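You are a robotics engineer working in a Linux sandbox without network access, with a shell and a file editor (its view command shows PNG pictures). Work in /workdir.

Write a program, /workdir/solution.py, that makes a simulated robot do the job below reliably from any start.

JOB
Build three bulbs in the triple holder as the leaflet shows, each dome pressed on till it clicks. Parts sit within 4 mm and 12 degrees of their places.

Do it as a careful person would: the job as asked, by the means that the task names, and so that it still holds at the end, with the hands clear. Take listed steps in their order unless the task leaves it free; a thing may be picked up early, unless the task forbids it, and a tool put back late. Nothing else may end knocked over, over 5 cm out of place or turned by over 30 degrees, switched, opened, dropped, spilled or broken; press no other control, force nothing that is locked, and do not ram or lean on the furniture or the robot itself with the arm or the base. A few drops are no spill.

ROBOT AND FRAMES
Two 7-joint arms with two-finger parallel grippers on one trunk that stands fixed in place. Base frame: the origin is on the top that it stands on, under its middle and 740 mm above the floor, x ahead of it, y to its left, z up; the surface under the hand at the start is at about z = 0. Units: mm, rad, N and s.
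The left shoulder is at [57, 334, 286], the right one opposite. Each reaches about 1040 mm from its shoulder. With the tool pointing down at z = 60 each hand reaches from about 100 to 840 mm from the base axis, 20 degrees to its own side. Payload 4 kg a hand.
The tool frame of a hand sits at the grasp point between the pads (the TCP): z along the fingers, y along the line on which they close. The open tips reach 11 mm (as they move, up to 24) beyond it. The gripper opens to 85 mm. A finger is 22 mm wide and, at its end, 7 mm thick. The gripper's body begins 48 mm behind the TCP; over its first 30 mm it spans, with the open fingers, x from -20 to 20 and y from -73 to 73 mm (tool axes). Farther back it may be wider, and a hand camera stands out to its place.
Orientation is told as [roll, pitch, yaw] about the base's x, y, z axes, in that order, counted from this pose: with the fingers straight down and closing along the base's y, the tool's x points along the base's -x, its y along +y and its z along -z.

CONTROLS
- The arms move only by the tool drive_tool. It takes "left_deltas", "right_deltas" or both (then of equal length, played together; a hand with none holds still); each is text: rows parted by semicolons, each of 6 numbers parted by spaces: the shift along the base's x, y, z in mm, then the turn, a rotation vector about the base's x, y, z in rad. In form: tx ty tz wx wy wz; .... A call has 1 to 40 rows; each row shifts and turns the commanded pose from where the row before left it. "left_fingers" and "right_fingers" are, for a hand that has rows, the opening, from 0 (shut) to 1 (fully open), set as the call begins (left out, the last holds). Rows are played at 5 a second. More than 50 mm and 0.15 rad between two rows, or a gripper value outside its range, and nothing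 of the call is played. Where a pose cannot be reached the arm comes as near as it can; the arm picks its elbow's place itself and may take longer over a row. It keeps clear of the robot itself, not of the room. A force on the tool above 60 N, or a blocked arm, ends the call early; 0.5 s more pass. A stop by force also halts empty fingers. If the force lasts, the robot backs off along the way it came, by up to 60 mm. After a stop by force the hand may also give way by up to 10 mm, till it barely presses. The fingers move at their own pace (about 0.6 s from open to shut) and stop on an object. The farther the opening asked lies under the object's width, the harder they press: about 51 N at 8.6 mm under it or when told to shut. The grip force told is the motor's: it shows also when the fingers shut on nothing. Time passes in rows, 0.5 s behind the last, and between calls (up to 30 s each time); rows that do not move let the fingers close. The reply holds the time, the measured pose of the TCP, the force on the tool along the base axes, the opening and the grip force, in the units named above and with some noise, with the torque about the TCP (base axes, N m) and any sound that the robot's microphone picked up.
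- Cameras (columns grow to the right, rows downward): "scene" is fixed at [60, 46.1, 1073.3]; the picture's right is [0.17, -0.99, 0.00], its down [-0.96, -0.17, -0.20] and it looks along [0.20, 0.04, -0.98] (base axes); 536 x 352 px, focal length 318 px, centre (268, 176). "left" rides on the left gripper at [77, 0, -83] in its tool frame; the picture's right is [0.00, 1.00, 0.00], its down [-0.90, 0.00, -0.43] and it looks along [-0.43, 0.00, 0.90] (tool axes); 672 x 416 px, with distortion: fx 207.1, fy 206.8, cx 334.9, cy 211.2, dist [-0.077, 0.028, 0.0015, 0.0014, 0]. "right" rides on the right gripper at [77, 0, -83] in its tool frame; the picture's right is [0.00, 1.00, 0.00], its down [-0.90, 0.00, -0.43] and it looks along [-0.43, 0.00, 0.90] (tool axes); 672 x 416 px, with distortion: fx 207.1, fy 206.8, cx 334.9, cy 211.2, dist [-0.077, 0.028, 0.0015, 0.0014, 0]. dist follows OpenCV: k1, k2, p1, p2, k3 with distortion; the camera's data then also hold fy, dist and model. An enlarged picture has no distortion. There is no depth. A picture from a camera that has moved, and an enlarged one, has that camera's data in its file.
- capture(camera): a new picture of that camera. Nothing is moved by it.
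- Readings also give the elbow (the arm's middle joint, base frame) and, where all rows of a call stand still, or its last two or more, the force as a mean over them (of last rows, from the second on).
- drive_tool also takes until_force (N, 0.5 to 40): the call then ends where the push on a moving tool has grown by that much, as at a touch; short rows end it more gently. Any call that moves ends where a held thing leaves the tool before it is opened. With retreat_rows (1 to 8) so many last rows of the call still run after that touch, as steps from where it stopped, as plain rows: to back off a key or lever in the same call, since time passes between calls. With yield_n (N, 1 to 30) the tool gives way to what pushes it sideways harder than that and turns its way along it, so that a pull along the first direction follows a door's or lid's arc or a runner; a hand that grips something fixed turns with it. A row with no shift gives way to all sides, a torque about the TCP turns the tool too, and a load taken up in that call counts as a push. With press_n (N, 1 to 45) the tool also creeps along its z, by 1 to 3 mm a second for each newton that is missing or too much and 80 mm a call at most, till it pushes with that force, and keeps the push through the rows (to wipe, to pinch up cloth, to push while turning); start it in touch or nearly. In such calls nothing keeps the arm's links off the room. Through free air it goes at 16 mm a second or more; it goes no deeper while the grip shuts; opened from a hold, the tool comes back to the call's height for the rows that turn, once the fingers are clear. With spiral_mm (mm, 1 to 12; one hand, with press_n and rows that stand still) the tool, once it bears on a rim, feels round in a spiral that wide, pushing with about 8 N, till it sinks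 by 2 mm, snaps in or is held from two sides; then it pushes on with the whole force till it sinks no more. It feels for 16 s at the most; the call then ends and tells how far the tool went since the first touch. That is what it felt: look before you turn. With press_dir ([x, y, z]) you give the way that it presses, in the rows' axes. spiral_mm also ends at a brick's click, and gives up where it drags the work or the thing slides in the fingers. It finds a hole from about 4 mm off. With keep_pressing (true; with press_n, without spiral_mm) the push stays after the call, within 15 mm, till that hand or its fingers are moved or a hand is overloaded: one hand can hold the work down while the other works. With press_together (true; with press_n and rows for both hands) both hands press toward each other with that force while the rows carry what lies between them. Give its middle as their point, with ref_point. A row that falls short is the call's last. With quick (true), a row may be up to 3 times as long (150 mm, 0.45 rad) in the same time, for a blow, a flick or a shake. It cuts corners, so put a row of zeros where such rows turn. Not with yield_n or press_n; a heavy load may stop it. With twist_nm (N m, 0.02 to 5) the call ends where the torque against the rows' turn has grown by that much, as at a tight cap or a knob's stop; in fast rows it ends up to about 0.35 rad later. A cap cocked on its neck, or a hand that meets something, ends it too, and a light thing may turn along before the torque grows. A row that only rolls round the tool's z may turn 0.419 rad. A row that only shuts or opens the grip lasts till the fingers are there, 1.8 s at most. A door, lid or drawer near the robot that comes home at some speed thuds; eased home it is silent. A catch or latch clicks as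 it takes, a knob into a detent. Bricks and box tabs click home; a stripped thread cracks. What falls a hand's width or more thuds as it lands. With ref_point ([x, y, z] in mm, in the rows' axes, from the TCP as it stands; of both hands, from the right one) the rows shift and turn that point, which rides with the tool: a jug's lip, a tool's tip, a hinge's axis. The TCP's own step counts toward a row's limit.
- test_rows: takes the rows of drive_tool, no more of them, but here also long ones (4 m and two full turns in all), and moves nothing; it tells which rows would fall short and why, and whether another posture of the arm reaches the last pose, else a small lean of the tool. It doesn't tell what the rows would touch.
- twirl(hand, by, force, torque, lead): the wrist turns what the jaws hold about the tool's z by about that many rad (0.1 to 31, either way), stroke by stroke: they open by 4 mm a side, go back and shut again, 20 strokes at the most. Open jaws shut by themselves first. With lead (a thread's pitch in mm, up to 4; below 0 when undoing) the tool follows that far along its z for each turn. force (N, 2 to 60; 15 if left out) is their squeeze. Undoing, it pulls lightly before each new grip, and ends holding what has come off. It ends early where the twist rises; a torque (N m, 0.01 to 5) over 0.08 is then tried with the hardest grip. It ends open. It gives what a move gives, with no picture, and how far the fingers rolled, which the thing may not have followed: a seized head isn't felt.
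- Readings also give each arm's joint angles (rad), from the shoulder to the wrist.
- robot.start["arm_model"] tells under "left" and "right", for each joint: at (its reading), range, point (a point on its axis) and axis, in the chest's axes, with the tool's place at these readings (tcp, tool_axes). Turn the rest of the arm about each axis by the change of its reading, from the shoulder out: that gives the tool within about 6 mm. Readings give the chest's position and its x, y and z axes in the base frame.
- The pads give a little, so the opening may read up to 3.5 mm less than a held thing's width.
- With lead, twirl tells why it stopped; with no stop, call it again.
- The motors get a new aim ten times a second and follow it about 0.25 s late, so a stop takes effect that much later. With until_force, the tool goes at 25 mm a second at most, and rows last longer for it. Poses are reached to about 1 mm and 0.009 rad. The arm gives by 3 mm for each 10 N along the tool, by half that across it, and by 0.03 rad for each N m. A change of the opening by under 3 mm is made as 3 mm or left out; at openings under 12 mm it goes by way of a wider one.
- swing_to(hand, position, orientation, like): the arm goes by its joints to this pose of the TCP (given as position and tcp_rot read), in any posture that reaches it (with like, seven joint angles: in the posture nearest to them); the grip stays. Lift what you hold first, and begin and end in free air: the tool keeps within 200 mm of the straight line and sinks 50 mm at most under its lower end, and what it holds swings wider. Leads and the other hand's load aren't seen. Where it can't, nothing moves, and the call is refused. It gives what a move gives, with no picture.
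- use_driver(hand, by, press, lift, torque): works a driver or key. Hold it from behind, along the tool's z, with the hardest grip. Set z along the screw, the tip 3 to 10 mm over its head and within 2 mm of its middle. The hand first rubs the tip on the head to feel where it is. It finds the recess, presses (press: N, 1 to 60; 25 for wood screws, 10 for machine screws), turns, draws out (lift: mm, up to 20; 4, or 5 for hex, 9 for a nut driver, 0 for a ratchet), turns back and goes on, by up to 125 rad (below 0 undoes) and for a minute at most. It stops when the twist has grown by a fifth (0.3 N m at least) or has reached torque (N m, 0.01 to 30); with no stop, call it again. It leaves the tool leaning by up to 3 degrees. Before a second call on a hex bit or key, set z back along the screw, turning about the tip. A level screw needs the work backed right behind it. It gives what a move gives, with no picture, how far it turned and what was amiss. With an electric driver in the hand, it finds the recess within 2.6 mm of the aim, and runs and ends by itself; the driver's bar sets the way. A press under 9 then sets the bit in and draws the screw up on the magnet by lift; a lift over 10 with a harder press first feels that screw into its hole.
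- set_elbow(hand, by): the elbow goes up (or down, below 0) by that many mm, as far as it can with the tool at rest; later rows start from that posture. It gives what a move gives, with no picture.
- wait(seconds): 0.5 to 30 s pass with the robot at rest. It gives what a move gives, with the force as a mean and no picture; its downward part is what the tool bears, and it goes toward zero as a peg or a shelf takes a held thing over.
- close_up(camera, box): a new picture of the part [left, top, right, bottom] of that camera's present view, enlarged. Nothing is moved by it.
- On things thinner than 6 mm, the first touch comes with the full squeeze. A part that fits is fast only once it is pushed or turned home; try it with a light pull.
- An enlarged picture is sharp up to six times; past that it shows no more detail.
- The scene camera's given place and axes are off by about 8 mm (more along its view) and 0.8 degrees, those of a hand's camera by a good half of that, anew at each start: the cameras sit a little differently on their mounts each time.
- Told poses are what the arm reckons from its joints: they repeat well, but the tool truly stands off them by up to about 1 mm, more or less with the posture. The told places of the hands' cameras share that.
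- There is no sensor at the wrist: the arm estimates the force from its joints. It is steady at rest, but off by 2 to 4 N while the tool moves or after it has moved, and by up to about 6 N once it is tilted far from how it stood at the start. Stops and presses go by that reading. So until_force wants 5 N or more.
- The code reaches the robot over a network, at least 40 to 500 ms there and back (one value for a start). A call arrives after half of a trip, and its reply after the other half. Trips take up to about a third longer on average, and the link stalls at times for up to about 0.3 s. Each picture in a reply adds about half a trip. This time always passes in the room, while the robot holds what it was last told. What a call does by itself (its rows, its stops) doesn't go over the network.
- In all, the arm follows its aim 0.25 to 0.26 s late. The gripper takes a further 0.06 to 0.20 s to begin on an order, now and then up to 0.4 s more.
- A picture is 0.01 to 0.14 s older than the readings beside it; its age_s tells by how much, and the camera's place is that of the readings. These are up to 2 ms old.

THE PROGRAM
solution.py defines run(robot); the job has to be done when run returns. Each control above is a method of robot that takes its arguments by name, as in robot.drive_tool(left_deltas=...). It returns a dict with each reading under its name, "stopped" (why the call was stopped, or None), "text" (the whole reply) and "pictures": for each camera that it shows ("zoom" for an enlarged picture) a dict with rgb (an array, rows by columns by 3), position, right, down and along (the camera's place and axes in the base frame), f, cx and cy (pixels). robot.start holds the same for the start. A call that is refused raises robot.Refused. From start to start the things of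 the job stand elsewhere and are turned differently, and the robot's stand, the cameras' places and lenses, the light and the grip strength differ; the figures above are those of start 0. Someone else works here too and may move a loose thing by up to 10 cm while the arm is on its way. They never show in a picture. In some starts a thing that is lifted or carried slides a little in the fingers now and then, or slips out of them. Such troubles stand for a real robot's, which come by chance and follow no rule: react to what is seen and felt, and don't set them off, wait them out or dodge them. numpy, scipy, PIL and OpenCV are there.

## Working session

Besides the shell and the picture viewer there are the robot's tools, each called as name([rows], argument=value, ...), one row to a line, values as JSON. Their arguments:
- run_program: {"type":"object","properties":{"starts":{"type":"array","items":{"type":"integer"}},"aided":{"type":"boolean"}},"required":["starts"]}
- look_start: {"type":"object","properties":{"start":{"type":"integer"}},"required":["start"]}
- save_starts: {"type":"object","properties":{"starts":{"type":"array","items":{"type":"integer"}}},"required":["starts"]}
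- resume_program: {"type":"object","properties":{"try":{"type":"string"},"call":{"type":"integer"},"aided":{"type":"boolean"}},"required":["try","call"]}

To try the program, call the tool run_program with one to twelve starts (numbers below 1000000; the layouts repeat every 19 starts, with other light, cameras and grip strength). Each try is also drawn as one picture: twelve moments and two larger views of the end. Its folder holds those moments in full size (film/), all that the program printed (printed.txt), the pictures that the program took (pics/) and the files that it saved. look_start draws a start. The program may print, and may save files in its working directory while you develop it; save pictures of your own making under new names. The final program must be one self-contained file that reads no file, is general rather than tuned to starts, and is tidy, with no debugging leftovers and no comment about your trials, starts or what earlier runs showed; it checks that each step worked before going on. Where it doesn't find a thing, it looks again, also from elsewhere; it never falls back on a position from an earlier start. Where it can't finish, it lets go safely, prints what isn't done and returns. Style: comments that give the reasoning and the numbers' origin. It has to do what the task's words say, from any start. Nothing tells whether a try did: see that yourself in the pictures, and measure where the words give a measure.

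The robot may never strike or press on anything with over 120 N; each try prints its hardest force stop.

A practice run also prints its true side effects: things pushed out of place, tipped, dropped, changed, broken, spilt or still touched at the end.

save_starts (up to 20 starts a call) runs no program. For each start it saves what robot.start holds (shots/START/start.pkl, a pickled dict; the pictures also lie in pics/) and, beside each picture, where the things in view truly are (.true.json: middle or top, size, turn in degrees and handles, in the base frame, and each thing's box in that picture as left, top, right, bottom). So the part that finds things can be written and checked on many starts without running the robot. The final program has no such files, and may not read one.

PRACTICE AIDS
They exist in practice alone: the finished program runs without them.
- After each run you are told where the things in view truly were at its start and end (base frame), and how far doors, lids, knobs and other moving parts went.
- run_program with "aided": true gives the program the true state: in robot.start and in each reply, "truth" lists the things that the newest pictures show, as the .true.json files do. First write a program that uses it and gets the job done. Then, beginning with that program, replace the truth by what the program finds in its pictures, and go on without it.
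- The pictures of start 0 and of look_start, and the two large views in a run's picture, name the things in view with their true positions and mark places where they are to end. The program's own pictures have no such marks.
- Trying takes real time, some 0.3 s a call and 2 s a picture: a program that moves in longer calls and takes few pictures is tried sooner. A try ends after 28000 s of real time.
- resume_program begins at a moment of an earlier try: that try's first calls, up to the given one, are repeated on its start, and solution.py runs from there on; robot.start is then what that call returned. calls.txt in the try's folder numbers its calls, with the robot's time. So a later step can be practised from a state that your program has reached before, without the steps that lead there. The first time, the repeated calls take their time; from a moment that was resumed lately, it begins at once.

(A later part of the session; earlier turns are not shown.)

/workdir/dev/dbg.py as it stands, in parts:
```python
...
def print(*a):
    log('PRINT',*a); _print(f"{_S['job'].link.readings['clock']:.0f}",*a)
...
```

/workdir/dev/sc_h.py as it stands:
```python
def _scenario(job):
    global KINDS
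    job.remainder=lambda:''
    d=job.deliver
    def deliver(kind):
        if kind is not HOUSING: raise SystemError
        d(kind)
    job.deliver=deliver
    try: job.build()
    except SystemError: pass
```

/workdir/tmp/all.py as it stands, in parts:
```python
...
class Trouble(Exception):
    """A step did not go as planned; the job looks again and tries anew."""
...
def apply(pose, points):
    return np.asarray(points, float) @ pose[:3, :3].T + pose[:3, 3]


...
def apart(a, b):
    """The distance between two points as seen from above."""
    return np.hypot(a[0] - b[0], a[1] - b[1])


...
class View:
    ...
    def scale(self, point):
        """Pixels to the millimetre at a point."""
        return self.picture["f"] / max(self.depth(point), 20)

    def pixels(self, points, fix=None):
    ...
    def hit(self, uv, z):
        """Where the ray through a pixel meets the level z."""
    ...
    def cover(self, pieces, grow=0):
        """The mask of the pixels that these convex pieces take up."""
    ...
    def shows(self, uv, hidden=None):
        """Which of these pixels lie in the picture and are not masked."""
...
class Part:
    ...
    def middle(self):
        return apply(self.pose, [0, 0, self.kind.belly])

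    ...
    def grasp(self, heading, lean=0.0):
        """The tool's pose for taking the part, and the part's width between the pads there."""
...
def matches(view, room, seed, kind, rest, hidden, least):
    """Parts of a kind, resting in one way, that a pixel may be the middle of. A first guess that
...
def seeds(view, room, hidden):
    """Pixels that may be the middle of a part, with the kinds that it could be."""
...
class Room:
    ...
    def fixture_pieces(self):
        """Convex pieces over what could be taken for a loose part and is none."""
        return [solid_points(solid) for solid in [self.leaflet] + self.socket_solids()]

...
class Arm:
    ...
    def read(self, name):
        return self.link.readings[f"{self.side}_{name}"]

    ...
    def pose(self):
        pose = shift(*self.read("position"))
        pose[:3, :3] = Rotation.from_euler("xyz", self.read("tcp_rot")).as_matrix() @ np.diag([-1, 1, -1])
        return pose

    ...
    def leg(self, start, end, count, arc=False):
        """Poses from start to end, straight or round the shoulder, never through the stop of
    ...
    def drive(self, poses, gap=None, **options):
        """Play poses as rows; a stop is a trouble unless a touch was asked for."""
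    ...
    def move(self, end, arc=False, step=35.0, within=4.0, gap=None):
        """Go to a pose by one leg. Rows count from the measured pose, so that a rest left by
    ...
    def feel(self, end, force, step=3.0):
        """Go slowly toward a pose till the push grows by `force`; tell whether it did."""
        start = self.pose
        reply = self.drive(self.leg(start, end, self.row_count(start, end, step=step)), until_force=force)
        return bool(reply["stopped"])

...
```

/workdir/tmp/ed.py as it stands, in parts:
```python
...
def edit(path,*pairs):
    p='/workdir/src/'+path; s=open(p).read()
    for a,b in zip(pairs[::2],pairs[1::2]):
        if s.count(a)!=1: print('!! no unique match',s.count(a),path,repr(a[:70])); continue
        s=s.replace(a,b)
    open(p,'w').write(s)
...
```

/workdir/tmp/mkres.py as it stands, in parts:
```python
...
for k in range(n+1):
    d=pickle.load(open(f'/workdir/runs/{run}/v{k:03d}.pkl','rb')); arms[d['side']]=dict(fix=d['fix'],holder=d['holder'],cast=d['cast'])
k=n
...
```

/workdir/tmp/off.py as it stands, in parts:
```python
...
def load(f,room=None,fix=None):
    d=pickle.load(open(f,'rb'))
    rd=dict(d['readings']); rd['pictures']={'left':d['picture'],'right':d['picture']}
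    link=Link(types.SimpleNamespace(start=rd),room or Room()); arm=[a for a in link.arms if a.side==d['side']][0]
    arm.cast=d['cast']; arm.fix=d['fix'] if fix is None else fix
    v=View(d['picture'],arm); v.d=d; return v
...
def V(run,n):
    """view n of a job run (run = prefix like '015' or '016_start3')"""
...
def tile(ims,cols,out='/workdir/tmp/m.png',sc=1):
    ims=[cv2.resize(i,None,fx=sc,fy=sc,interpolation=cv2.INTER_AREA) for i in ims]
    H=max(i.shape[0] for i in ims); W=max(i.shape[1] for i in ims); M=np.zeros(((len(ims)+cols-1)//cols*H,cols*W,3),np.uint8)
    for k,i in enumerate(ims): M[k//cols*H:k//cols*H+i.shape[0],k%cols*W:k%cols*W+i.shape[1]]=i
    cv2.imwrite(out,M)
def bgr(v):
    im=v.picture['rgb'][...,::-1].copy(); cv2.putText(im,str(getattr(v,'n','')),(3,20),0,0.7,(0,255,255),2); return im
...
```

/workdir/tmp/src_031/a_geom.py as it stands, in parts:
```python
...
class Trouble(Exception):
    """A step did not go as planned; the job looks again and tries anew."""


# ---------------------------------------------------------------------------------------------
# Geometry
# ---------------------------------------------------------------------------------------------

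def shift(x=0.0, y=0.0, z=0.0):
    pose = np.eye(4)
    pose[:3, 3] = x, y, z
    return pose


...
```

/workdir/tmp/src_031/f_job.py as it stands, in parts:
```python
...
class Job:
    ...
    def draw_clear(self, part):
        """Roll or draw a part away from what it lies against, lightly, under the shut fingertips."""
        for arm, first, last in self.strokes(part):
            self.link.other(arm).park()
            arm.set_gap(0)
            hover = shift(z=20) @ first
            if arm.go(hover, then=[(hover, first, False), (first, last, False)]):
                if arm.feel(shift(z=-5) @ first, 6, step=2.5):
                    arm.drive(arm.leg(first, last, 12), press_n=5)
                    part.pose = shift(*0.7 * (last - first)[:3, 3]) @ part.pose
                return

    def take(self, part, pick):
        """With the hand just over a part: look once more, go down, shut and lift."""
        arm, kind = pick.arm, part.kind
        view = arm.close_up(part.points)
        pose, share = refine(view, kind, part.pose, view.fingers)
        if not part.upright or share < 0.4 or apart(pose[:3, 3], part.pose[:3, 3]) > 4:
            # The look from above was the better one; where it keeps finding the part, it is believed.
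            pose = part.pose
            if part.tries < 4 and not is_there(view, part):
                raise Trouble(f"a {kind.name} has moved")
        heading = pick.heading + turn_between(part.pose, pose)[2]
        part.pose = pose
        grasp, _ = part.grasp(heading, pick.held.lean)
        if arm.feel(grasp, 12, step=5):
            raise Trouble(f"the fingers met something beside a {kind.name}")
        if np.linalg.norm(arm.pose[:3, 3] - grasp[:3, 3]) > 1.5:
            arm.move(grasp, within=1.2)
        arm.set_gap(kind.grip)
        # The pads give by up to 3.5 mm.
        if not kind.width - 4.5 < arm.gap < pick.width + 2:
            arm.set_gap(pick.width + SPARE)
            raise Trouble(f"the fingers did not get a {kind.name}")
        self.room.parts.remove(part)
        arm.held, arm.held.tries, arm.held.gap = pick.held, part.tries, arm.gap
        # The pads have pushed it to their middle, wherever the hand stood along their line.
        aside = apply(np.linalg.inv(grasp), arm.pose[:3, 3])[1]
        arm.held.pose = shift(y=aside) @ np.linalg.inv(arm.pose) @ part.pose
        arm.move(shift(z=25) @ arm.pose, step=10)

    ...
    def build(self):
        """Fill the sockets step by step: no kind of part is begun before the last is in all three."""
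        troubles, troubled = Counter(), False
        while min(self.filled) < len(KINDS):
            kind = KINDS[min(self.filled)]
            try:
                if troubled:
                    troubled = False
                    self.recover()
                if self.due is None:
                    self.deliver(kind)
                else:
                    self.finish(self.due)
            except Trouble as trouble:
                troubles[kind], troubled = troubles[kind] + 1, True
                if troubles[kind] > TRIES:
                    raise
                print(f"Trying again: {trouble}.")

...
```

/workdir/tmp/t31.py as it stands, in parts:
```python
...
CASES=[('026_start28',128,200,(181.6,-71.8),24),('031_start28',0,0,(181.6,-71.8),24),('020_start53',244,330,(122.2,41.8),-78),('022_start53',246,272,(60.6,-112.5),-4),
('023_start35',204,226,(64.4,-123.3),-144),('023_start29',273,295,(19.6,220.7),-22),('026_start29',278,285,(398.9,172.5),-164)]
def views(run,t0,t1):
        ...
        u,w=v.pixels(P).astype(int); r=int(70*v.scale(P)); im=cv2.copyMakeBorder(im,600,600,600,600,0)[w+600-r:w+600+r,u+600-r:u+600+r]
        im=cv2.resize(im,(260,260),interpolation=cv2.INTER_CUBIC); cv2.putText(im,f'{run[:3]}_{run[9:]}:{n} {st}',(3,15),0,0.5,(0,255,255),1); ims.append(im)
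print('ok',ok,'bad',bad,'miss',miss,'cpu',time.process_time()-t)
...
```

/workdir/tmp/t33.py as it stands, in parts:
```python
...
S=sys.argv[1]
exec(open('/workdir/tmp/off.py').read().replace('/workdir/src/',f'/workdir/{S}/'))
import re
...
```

```bash
cd /workdir && cat > tmp/t35.py <<'EOF'
exec(open('/workdir/tmp/off.py').read())
ims=[]
for run,n,P in [('026_start29',7,(379.3,-445.5,2)),('026_start40',38,(397.3,-60.2,11)),('023_start29',7,(384.2,-452.3,2)),('023_start30',0,(255.5,520.7,26)),('023_start35',1,(306.8,177.3,26)),('023_start33',2,(118,-47,26)),('023_start20',54,(426.9,-111,12)),('023_start32',72,(244.5,-777.8,14)),('023_start20',28,(432.7,-106,11)),('026_start38',18,(581,214,14))]:
    v=V(run,n); room=v.room; P=np.array(P,float)
    if n<17:
        room=V(run,20).room
        for k in range(17,60):
            d=pickle.load(open(f'/workdir/runs/{run}/v{k:03d}.pkl','rb'))
            if d['side']==v.arm.side: v.arm.fix=d['fix']; break
    hidden=v.robot|v.cover(room.fixture_pieces(),grow=2); im=bgr(v); im[hidden]=im[hidden]//2+np.array([0,0,60],np.uint8)
    for s,k in seeds(v,room,hidden):
        if apart(v.hit(s,P[2]),P)<30:
            for kind in k:
                for rest in kind.rests:
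                    for p in matches(v,room,s,kind,rest,hidden,0.12):
                        if p.score>0.25: print(run,n,kind.name,p.middle.round(1),p.pose[2,2].round(2),round(p.score,2),'shown',v.shows(v.pixels(apply(p.pose, p.kind.edge.points)), hidden).mean().round(2))
    u,w=v.pixels(P).astype(int); r=int(70*v.scale(P)); im=cv2.copyMakeBorder(im,600,600,600,600,0)[w+600-r:w+600+r,u+600-r:u+600+r]
    im=cv2.resize(im,(260,260),interpolation=cv2.INTER_CUBIC); cv2.putText(im,f'{run[:3]}_{run[9:]}:{n}',(3,15),0,0.5,(0,255,255),1); ims.append(im)
tile(ims,5)
EOF
python tmp/t35.py
```

```text
026_start29 7 diode plate [ 382.  -448.6    2. ] 1.0 0.65 shown 1.0
026_start29 7 diode plate [ 381.5 -448.2    2. ] 1.0 0.66 shown 1.0
026_start40 38 housing [400.4 -69.2  26.6] 0.28 0.4 shown 0.57
026_start40 38 housing [400.2 -69.2  26.6] 0.28 0.43 shown 0.59
026_start40 38 housing [398.3 -59.7  12.3] -1.0 0.35 shown 0.64
026_start40 38 dome [397.8 -59.3  11. ] 1.0 0.56 shown 0.68
023_start29 7 diode plate [ 381.3 -448.6    2. ] 1.0 0.66 shown 1.0
023_start29 7 diode plate [ 381.3 -449.1    2. ] 1.0 0.64 shown 1.0
023_start30 0 housing [255.5 520.7  26.6] 0.28 0.35 shown 0.7
023_start30 0 housing [250.5 522.2  26.6] 0.28 0.34 shown 0.64
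023_start30 0 dome [241.7 524.8  11. ] 1.0 0.25 shown 0.57
023_start35 1 housing [309.1 171.3  26.6] 0.28 0.38 shown 0.95
023_start35 1 housing [303.8 191.8  12.3] -1.0 0.39 shown 0.79
023_start35 1 dome [303.3 193.5  11. ] 1.0 0.61 shown 0.9
023_start35 1 dome [303.4 177.9  21.2] -1.0 0.38 shown 0.98
023_start35 1 housing [306.8 177.3  26.6] 0.28 0.39 shown 0.8
023_start35 1 dome [298.2 204.   11. ] 1.0 0.29 shown 0.6
023_start33 2 housing [116.8 -45.1  26.6] 0.28 0.32 shown 0.7
023_start33 2 housing [118.  -47.3  26.6] 0.28 0.37 shown 0.72
023_start33 2 dome [103.3 -26.2  11. ] 1.0 0.37 shown 0.73
023_start20 54 housing [ 426.2 -122.2   26.6] 0.28 0.34 shown 0.65
023_start20 54 housing [ 427.6 -108.8   12.3] -1.0 0.44 shown 0.71
023_start20 54 diode plate [ 433.8 -116.2   14.4] -0.73 0.29 shown 0.78
023_start20 54 dome [ 428.2 -105.9   11. ] 1.0 0.7 shown 0.66
023_start20 54 dome [ 427.2 -119.5   21.2] -1.0 0.32 shown 0.93
023_start20 54 housing [ 427.5 -120.7   26.6] 0.28 0.27 shown 0.62
023_start20 54 housing [ 426.9 -111.1   12.3] -1.0 0.49 shown 0.73
023_start32 72 diode plate [ 244.5 -777.8   14.4] -0.73 0.31 shown 0.78
023_start20 28 diode plate [ 432.5 -115.3   14.4] -0.73 0.35 shown 0.88
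023_start20 28 diode plate [443.6 -98.1  14.6] -1.0 0.44 shown 0.75
023_start20 28 dome [ 432.7 -106.1   11. ] 1.0 0.33 shown 0.81
023_start20 28 housing [ 399.2 -117.8   26.6] 0.28 0.34 shown 0.6
023_start20 28 diode plate [ 421.2 -116.7   14.4] -0.73 0.32 shown 0.72
026_start38 18 housing [523.4 176.4  58. ] 1.0 0.79 shown 1.0
026_start38 18 diode plate [581.2 214.9  14.4] -0.73 0.32 shown 1.0
```

View /workdir/tmp/m.png

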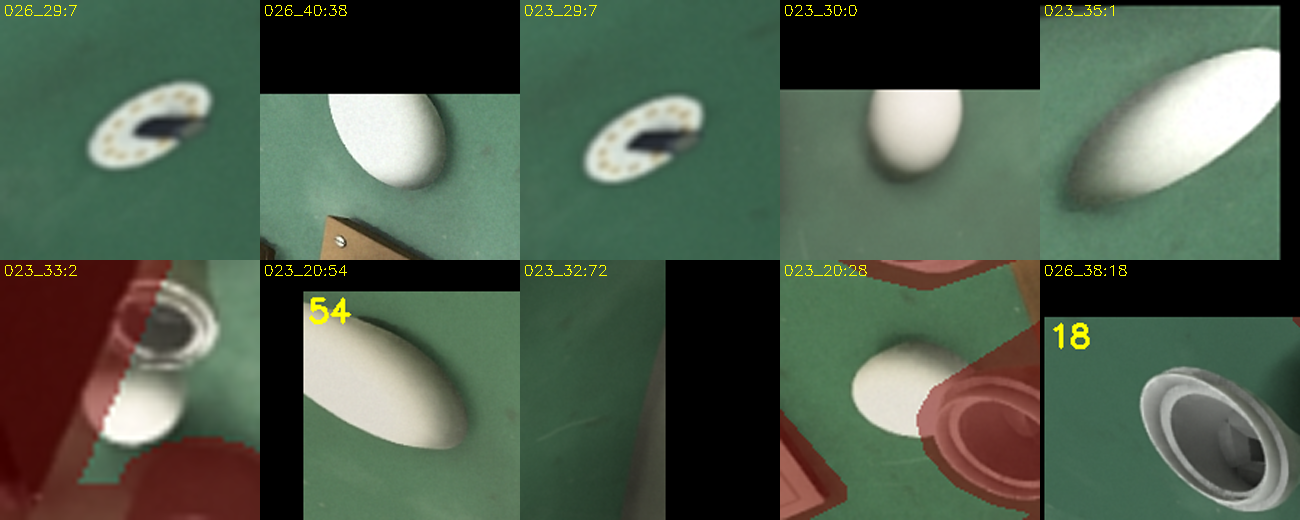

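```bash
cd /workdir && python - <<'EOF'
exec(open('tmp/ed.py').read())
edit('f_job.py','''        if arm.feel(grasp, 12, step=5):
            raise Trouble(f"the fingers met something beside a {kind.name}")
        if np.linalg.norm(arm.pose[:3, 3] - grasp[:3, 3]) > 1.5:
            arm.move(grasp, within=1.2)
''','''        for _ in range(2):
            if arm.feel(grasp, 12, step=5):
                raise Trouble(f"the fingers met something beside a {kind.name}")
            if np.linalg.norm(arm.pose[:3, 3] - grasp[:3, 3]) < 1.5:
                break
''')
EOF
python tmp/mkres.py 026_start28 42 1 1 0 dev/sc_h.py
```

```text
clock 264.1 ['177 264.1 s drive_tool', '178 264.2 s capture']
```

resume_program(try="026_start28", call=178)

```text
start 28: the program ran to its end; ended at 434 s after 110 calls; force stops 0; side effects: none; picture: runs/032_start28/film.png
truly, at the start (base frame, mm): bulb housing middle [237.0, -101.0, 35.0], turned 102.0 degrees; lamp driver middle [320.0, -354.0, 19.0], turned 143.0 degrees; diode plate middle [408.0, -460.0, 8.0], turned -122.0 degrees; bulb housing middle [378.0, -57.0, 35.0], turned 127.0 degrees; lamp driver middle [670.0, -245.0, 19.0], turned -144.0 degrees; diode plate middle [662.0, -100.0, 8.0], turned 66.0 degrees; bulb housing middle [333.0, 57.0, 35.0], turned -73.0 degrees; lamp driver middle [572.0, -134.0, 19.0], turned -77.0 degrees; diode plate middle [533.0, -522.0, 8.0], turned 105.0 degrees; bulb dome middle [310.0, -268.0, 16.0], turned 175.0 degrees; bulb dome middle [236.0, 94.0, 16.0], turned -118.0 degrees; bulb dome middle [119.0, 163.0, 16.0], turned -28.0 degrees; leaflet middle [492.0, 154.0, 133.0], turned -39.0 degrees; driver board block middle [495.0, -354.0, 9.0],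 turned -45.0 degrees
truly, at the end (base frame, mm): bulb housing middle [273.0, -60.0, 59.0], turned 135.0 degrees; lamp driver middle [320.0, -354.0, 19.0], turned 143.0 degrees; diode plate middle [408.0, -460.0, 8.0], turned -122.0 degrees; bulb housing middle [399.0, -187.0, 59.0], turned 135.0 degrees; lamp driver middle [670.0, -245.0, 19.0], turned -144.0 degrees; diode plate middle [662.0, -100.0, 8.0], turned 66.0 degrees; bulb housing middle [336.0, -124.0, 59.0], turned -45.0 degrees; lamp driver middle [572.0, -134.0, 19.0], turned -77.0 degrees; diode plate middle [533.0, -522.0, 8.0], turned 105.0 degrees; bulb dome middle [310.0, -268.0, 16.0], turned 175.0 degrees; bulb dome middle [236.0, 94.0, 16.0], turned -118.0 degrees; bulb dome middle [119.0, 163.0, 16.0], turned -28.0 degrees; leaflet middle [492.0, 154.0, 133.0], turned -39.0 degrees
278 Trying again: there was no room to take a housing.
296 Trying again: there was no room to take a housing.
316 Trying again: there was no room to take a housing.
341 Trying again: there was no room to take a housing.
434 filled [1, 1, 1]
```

```bash
cd /workdir && cut -c1-200 runs/032_start28/log.txt | head -190
```

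```text
    0.0 V0 left f 207
    0.0 V1 right f 207
  264.2 next_pair housing
  264.2   -> (<housing [182.  -71.7  26.6] yaw 23 zz 0.28 s1.00 t0.30 o0>, 2)  cpu0.0
  264.2 inspect <housing [182.  -71.7  26.6] yaw 23 zz 0.28 s1.00 t0.30 o0>
  264.2   face [182.01, -71.662, 26.561] 215.00
  266.1     . drive l 1  [360.0, 249.6, 410.4] F [-1.5, -0.5, -1.0] g 66.8 q3 0.084 ez 707   
  268.0     . drive r 5  [181.9, -147.6, 131.8] F [-1.8, -1.7, -0.1] g 66.8 q3 -0.489 ez 703   
  268.0     -> right  cpu0.1
  268.0   V2 right f 501
  268.0   V3 right f 207
  268.0   note_parts (V2, V3)
  268.0     -> None 
                    <housing [181.5 -71.8  26.6] yaw 26 zz 0.28 s0.57 t1.00 o0>
                    <diode plate [ 407.  -460.1    2. ] yaw 0 zz 1.00 s1.00 t0.30 o1>
                    <driver [ 571.7 -134.3   32. ] yaw 0 zz 1.00 s1.00 t0.30 o1>
                    <diode plate [ 532.8 -521.7    2. ] yaw -0 zz 1.00 s1.00 t0.30 o1>
                    <dome [235.4  94.6  11. ] yaw -0 zz 1.00 s1.00 t0.30 o1>
                    <dome [ 310.2 -268.3   11. ] yaw -0 zz 1.00 s1.00 t0.30 o1>
                    <dome [118.2 164.1  11. ] yaw -0 zz 1.00 s1.00 t0.30 o1>
                    <diode plate [662.6 -99.8   2. ] yaw -0 zz 1.00 s1.00 t0.30 o1>
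                    <driver [ 318.8 -352.7   32. ] yaw 0 zz 1.00 s1.00 t0.30 o1>
                    <driver [ 667.5 -243.    32. ] yaw 0 zz 1.00 s1.00 t0.30 o1> cpu0.3
  268.0   -> <housing [181.5 -71.8  26.6] yaw 26 zz 0.28 s0.57 t1.00 o0>  cpu0.5
  268.0 fetch <housing [181.5 -71.8  26.6] yaw 26 zz 0.28 s0.57 t1.00 o0> 2
  268.0   draw_clear <housing [181.5 -71.8  26.6] yaw 26 zz 0.28 s0.57 t1.00 o0>
  273.5     . drive r 3 {'fingers': 0.0} [182.1, -147.9, 132.1] F [-1.8, -1.7, -0.1] g 0.0 q3 -0.489 ez 703   
  275.1     . drive r 3  [180.0, -64.4, 97.9] F [-1.6, -0.6, 0.2] g 0.0 q3 -0.422 ez 678   
  277.8     . drive r 10 {'until_force': 6} [179.8, -64.9, 75.7] F [-0.8, 1.1, 1.4] g 0.0 q3 -0.367 ez 669   
  277.8   !! there was no room to take a housing
  277.8 PRINT Trying again: there was no room to take a housing.
  277.8 recover
  279.4   . drive r 5  [180.0, -65.2, 114.1] F [-0.3, -0.2, -0.6] g 0.0 q3 -0.457 ez 685   
  279.4   face [179.8, -64.9, 0.0] 300 (right, left)
  282.1     . drive r 8  [179.5, -142.2, 367.4] F [0.2, -0.3, -0.4] g 0.0 q3 -0.326 ez 696   
  282.1     -> right  cpu0.1
  282.1   V4 right f 207
  282.1   note_parts (V4)
  282.1     -> None 
                    <housing [181.5 -71.8  26.6] yaw 26 zz 0.28 s0.57 t1.00 o0>
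                    <dome [ 310.6 -269.3   11. ] yaw -0 zz 1.00 s0.59 t0.30 o1>
                    <driver [ 319.4 -352.3   32. ] yaw 0 zz 1.00 s0.60 t0.24 o1>
                    <diode plate [ 407.  -460.1    2. ] yaw 0 zz 1.00 s1.00 t0.30 o1>
                    <driver [ 571.7 -134.3   32. ] yaw 0 zz 1.00 s1.00 t0.30 o1>
                    <diode plate [ 532.8 -521.7    2. ] yaw -0 zz 1.00 s1.00 t0.30 o1>
                    <dome [235.4  94.6  11. ] yaw -0 zz 1.00 s1.00 t0.30 o1>
                    <dome [118.2 164.1  11. ] yaw -0 zz 1.00 s1.00 t0.30 o1>
                    <diode plate [662.6 -99.8   2. ] yaw -0 zz 1.00 s1.00 t0.30 o1>
                    <driver [ 667.5 -243.    32. ] yaw 0 zz 1.00 s1.00 t0.30 o1> cpu1.2
  282.1 next_pair housing
  282.1   -> (<housing [181.5 -71.8  26.6] yaw 26 zz 0.28 s0.57 t1.00 o0>, 2)  cpu0.0
  282.1 inspect <housing [181.5 -71.8  26.6] yaw 26 zz 0.28 s0.57 t1.00 o0>
  282.1   face [181.529, -71.814, 26.561] 215.00
  286.0     . drive r 7  [182.3, -147.9, 132.2] F [-0.3, -1.4, 0.2] g 0.0 q3 -0.421 ez 703   
  286.0     -> right  cpu0.1
  286.0   V5 right f 504
  286.0   V6 right f 207
  286.0   note_parts (V5, V6)
  286.0     -> None 
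                    <housing [181.6 -71.7  26.6] yaw 26 zz 0.28 s0.58 t1.02 o0>
                    <diode plate [ 407.  -460.1    2. ] yaw 0 zz 1.00 s1.00 t0.30 o1>
                    <driver [ 571.7 -134.3   32. ] yaw 0 zz 1.00 s1.00 t0.30 o1>
                    <diode plate [ 532.8 -521.7    2. ] yaw -0 zz 1.00 s1.00 t0.30 o1>
                    <dome [235.4  94.6  11. ] yaw -0 zz 1.00 s1.00 t0.30 o1>
                    <dome [118.2 164.1  11. ] yaw -0 zz 1.00 s1.00 t0.30 o1>
                    <diode plate [662.6 -99.8   2. ] yaw -0 zz 1.00 s1.00 t0.30 o1>
                    <driver [ 667.5 -243.    32. ] yaw 0 zz 1.00 s1.00 t0.30 o1>
                    <dome [ 310.4 -268.7   11. ] yaw 0 zz 1.00 s0.64 t0.24 o1>
                    <driver [ 319.4 -352.3   32. ] yaw 0 zz 1.00 s0.60 t0.24 o1> cpu0.5
  286.0   -> <housing [181.6 -71.7  26.6] yaw 26 zz 0.28 s0.58 t1.02 o0>  cpu0.7
  286.0 fetch <housing [181.6 -71.7  26.6] yaw 26 zz 0.28 s0.58 t1.02 o0> 2
  286.0   draw_clear <housing [181.6 -71.7  26.6] yaw 26 zz 0.28 s0.58 t1.02 o0>
  291.3     . drive r 3 {'fingers': 0.0} [182.2, -148.0, 132.3] F [-0.6, -1.4, 0.2] g 0.0 q3 -0.421 ez 703   
  292.9     . drive r 3  [180.0, -64.1, 97.7] F [-0.4, -0.2, -0.3] g 0.0 q3 -0.368 ez 679   
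  295.6     . drive r 10 {'until_force': 6} [180.3, -63.8, 75.6] F [-1.1, 0.3, 2.8] g 0.0 q3 -0.325 ez 669   
  295.6   !! there was no room to take a housing
  295.6 PRINT Trying again: there was no room to take a housing.
  295.6 recover
  297.2   . drive r 5  [180.1, -64.5, 114.4] F [-2.0, 0.7, 0.1] g 0.0 q3 -0.408 ez 685   
  297.2   face [180.3, -63.8, 0.0] 300 (right, left)
  299.8     . drive r 8  [179.4, -141.2, 367.3] F [-1.7, -0.4, -1.1] g 0.0 q3 -0.325 ez 695   
  299.8     -> right  cpu0.1
  299.8   V7 right f 207
  299.8   note_parts (V7)
  299.8     -> None 
                    <housing [181.6 -71.7  26.6] yaw 26 zz 0.28 s0.58 t1.02 o0>
                    <dome [ 310.4 -269.5   11. ] yaw -0 zz 1.00 s0.59 t0.29 o1>
                    <driver [ 319.3 -352.6   32. ] yaw 0 zz 1.00 s0.60 t0.24 o1> cpu0.9
  299.8 next_pair housing
  299.8   -> (<housing [181.6 -71.7  26.6] yaw 26 zz 0.28 s0.58 t1.02 o0>, 2)  cpu0.0
  299.8 inspect <housing [181.6 -71.7  26.6] yaw 26 zz 0.28 s0.58 t1.02 o0>
  299.8   face [181.57, -71.742, 26.561] 215.00
  303.3     . drive r 7  [182.1, -148.3, 130.8] F [-0.3, -0.8, -0.3] g 0.0 q3 -0.419 ez 703   
  303.3     -> right  cpu0.1
  303.3   V8 right f 498
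  303.3   V9 right f 207
  303.3   note_parts (V8, V9)
  303.3     -> None 
                    <housing [181.3 -72.   26.6] yaw 26 zz 0.28 s0.57 t1.00 o0>
                    <diode plate [ 407.  -460.1    2. ] yaw 0 zz 1.00 s1.00 t0.30 o1>
                    <driver [ 571.7 -134.3   32. ] yaw 0 zz 1.00 s1.00 t0.30 o1>
                    <diode plate [ 532.8 -521.7    2. ] yaw -0 zz 1.00 s1.00 t0.30 o1>
                    <dome [235.4  94.6  11. ] yaw -0 zz 1.00 s1.00 t0.30 o1>
                    <dome [118.2 164.1  11. ] yaw -0 zz 1.00 s1.00 t0.30 o1>
                    <diode plate [662.6 -99.8   2. ] yaw -0 zz 1.00 s1.00 t0.30 o1>
                    <driver [ 667.5 -243.    32. ] yaw 0 zz 1.00 s1.00 t0.30 o1>
                    <dome [ 310.1 -268.6   11. ] yaw 0 zz 1.00 s0.65 t0.24 o1>
                    <driver [ 319.3 -352.6   32. ] yaw 0 zz 1.00 s0.60 t0.24 o1> cpu0.5
  303.3   -> <housing [181.3 -72.   26.6] yaw 26 zz 0.28 s0.57 t1.00 o0>  cpu0.7
  303.3 fetch <housing [181.3 -72.   26.6] yaw 26 zz 0.28 s0.57 t1.00 o0> 2
  303.3   draw_clear <housing [181.3 -72.   26.6] yaw 26 zz 0.28 s0.57 t1.00 o0>
  308.5     . drive r 3 {'fingers': 0.0} [182.2, -148.2, 131.3] F [-0.7, -0.7, -0.3] g 0.0 q3 -0.419 ez 703   
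  310.0     . drive r 3  [179.5, -64.6, 98.2] F [0.7, -0.6, -1.1] g 0.0 q3 -0.37 ez 679   
  313.0     . drive r 10 {'until_force': 6} [179.5, -65.0, 75.9] F [-0.9, 0.3, -0.9] g 0.0 q3 -0.326 ez 669 stopped in row 10 (right hand): the force on the tool changed by as much as was asked; the c
  316.1     . drive r 12 {'press_n': 5} [180.8, -100.0, 75.7] F [1.0, -0.3, 6.1] g 0.0 q3 -0.325 ez 677   
  316.1   !! there was no room to take a housing
  316.1 PRINT Trying again: there was no room to take a housing.
  316.1 recover
  317.7   . drive r 5  [179.4, -101.9, 113.8] F [-0.1, -0.3, 0.1] g 0.0 q3 -0.431 ez 693   
  317.7   face [180.8, -100.0, 0.0] 300 (right, left)
  320.3     . drive r 8  [142.5, -166.8, 366.9] F [-0.9, -1.2, -1.9] g 0.0 q3 -0.344 ez 682   
  320.3     -> right  cpu0.1
  320.3   V10 right f 207
  320.3   note_parts (V10)
  320.3     -> None 
                    <housing [181.3 -97.2  26.6] yaw 26 zz 0.28 s0.57 t1.00 o0>
                    <dome [ 310.5 -268.7   11. ] yaw 0 zz 1.00 s0.59 t0.34 o1>
                    <driver [ 319.8 -352.7   32. ] yaw 0 zz 1.00 s0.60 t0.28 o1> cpu0.9
  320.3 next_pair housing
  320.3   -> (<housing [181.3 -97.2  26.6] yaw 26 zz 0.28 s0.57 t1.00 o0>, 2)  cpu0.0
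  320.3 inspect <housing [181.3 -97.2  26.6] yaw 26 zz 0.28 s0.57 t1.00 o0>
  320.3   face [181.301, -97.186, 26.561] 215.00
  323.8     . drive r 7  [181.7, -173.6, 130.7] F [-1.0, -0.7, -1.4] g 0.0 q3 -0.326 ez 705   
  323.8     -> right  cpu0.1
  323.8   V11 right f 498
  323.8   V12 right f 207
  323.8   note_parts (V11, V12)
  323.8     -> None 
                    <housing [171.9 -79.6  26.6] yaw 24 zz 0.28 s0.57 t1.01 o0>
                    <dome [ 310.5 -268.7   11. ] yaw 0 zz 1.00 s0.59 t0.34 o1>
                    <diode plate [ 407.  -460.1    2. ] yaw 0 zz 1.00 s1.00 t0.30 o1>
                    <driver [ 571.7 -134.3   32. ] yaw 0 zz 1.00 s1.00 t0.30 o1>
                    <diode plate [ 532.8 -521.7    2. ] yaw -0 zz 1.00 s1.00 t0.30 o1>
                    <dome [235.4  94.6  11. ] yaw -0 zz 1.00 s1.00 t0.30 o1>
                    <dome [118.2 164.1  11. ] yaw -0 zz 1.00 s1.00 t0.30 o1>
                    <diode plate [662.6 -99.8   2. ] yaw -0 zz 1.00 s1.00 t0.30 o1>
                    <driver [ 667.5 -243.    32. ] yaw 0 zz 1.00 s1.00 t0.30 o1>
                    <driver [ 319.8 -352.7   32. ] yaw 0 zz 1.00 s0.60 t0.28 o1> cpu0.5
  323.8   -> <housing [171.9 -79.6  26.6] yaw 24 zz 0.28 s0.57 t1.01 o0>  cpu0.7
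  323.8 fetch <housing [171.9 -79.6  26.6] yaw 24 zz 0.28 s0.57 t1.01 o0> 2
  323.8   draw_clear <housing [171.9 -79.6  26.6] yaw 24 zz 0.28 s0.57 t1.01 o0>
  328.9     . drive r 3 {'fingers': 0.0} [181.8, -173.6, 130.9] F [-0.7, -1.0, -1.2] g 0.0 q3 -0.328 ez 705   
  331.9     . drive r 11  [173.1, -123.2, 114.7] F [-0.3, 0.4, -0.9] g 0.0 q3 -0.147 ez 698   
  334.8     . drive r 11  [166.7, -73.7, 98.0] F [-1.1, -2.0, -1.8] g 0.0 q3 0.175 ez 685   
  337.7     . drive r 10 {'until_force': 6} [167.1, -73.4, 77.5] F [-0.9, 0.2, -0.5] g 0.0 q3 0.148 ez 676 stopped in row 10 (right hand): the force on the tool changed by as much as was asked; the co
  340.8     . drive r 12 {'press_n': 5} [185.0, -105.1, 77.0] F [-1.8, -1.2, 5.8] g 0.0 q3 0.133 ez 681   
  340.8   !! there was no room to take a housing
  340.8 PRINT Trying again: there was no room to take a housing.
  340.8 recover
  342.4   . drive r 5  [185.3, -104.9, 115.4] F [-0.3, 0.1, -1.5] g 0.0 q3 0.18 ez 695   
  342.4   face [185.0, -105.1, 0.0] 300 (right, left)
  344.8     . drive r 7  [151.9, -124.6, 241.4] F [-0.2, -1.1, -1.7] g 0.0 q3 0.08 ez 703   
  346.9     . drive r 7  [117.8, -143.4, 367.0] F [-0.3, -1.0, -0.9] g 0.0 q3 0.094 ez 689   
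  346.9     -> right  cpu0.1
  346.9   V13 right f 207
  346.9   note_parts (V13)
  346.9     -> None 
                    <housing [ 184.5 -101.4   26.6] yaw 24 zz 0.28 s0.57 t1.01 o0>
                    <dome [236.1  95.3  11. ] yaw 0 zz 1.00 s0.57 t0.37 o1>
                    <dome [ 310.4 -268.4   11. ] yaw 0 zz 1.00 s0.58 t0.35 o1>
                    <dome [118.5 164.1  11. ] yaw 0 zz 1.00 s0.64 t0.35 o1>
                    <driver [ 319.  -352.4   32. ] yaw 0 zz 1.00 s0.60 t0.31 o1> cpu1.4
  346.9 next_pair housing
  346.9   -> (<housing [ 184.5 -101.4   26.6] yaw 24 zz 0.28 s0.57 t1.01 o0>, 2)  cpu0.0
  346.9 inspect <housing [ 184.5 -101.4   26.6] yaw 24 zz 0.28 s0.57 t1.01 o0>
  346.9   face [184.521, -101.389, 26.561] 215.00
  351.6     . drive r 7  [118.0, -139.1, 131.6] F [-1.2, -0.2, -0.4] g 0.0 q3 0.098 ez 706   
  351.6     -> right  cpu0.1
  351.6   V14 right f 504
  351.6   V15 right f 207
  351.6   note_parts (V14, V15)
  351.6     -> None 
                    <housing [ 185.6 -108.    26.6] yaw 8 zz 0.28 s0.57 t1.00 o0>
                    <dome [ 310.  -268.1   11. ] yaw 0 zz 1.00 s0.65 t0.34 o1>
                    <dome [236.1  95.3  11. ] yaw 0 zz 1.00 s0.57 t0.37 o1>
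                    <dome [118.5 164.1  11. ] yaw 0 zz 1.00 s0.64 t0.35 o1>
                    <driver [ 319.  -352.4   32. ] yaw 0 zz 1.00 s0.60 t0.31 o1>
                    <diode plate [ 407.  -460.1    2. ] yaw 0 zz 1.00 s1.00 t0.30 o1>
                    <driver [ 571.7 -134.3   32. ] yaw 0 zz 1.00 s1.00 t0.30 o1>
                    <diode plate [ 532.8 -521.7    2. ] yaw -0 zz 1.00 s1.00 t0.30 o1>
```

View /workdir/runs/032_start28/film.png

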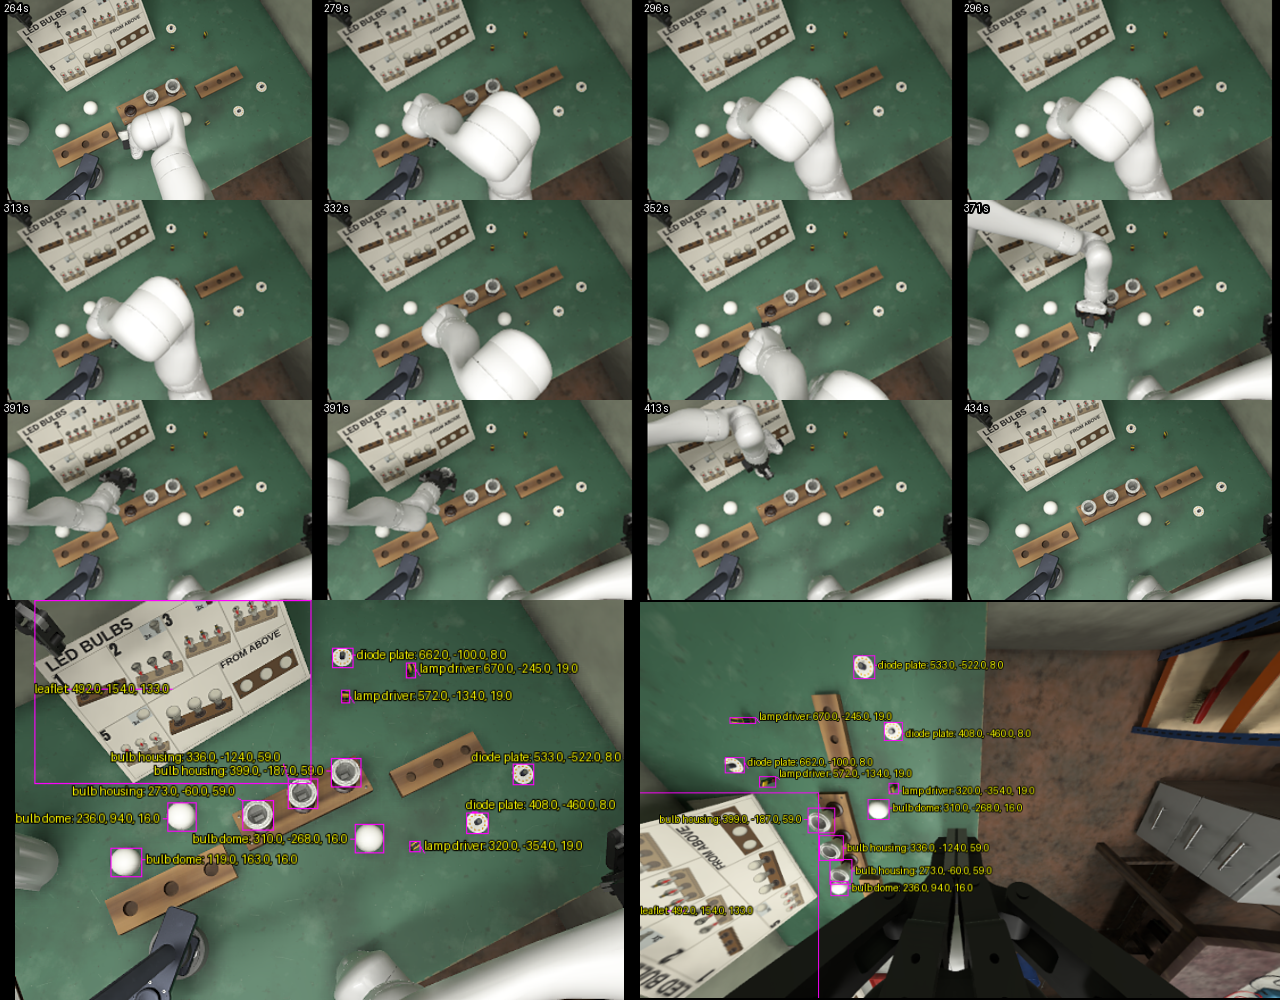

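```bash
cd /workdir && python - <<'EOF'
exec(open('tmp/ed.py').read())
edit('f_job.py','''                if arm.feel(shift(z=-5) @ first, 6, step=2.5):
                    arm.drive(arm.leg(first, last, 12), press_n=5)
                    part.pose = shift(*0.7 * (last - first)[:3, 3]) @ part.pose
''','''                if arm.feel(shift(z=-min(10, part.middle[2])) @ first, 6, step=2.5):
                    arm.drive(arm.leg(first, last, 12), press_n=5)
                    part.pose, part.trust = shift(*0.5 * (last - first)[:3, 3]) @ part.pose, 0.0
''','''            except Trouble as trouble:
                troubles[kind], troubled''','''            except SETBACKS as trouble:
                troubles[kind], troubled''','''    except Trouble as trouble:
        print(f"Stopped''','''    except SETBACKS as trouble:
        print(f"Stopped''','''            except Trouble as trouble:
                print(f"The {arm.side} hand could''','''            except SETBACKS as trouble:
                print(f"The {arm.side} hand could''')
edit('a_geom.py','''    """A step did not go as planned; the job looks again and tries anew."""
''','''    """A step did not go as planned; the job looks again and tries anew."""


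# A picture that shows nothing of a thing can make a fit fail outright, which calls for the same.
SETBACKS = (Trouble, ValueError, IndexError, cv2.error)
''')
EOF
./build.sh
```

```text
(no output)
```

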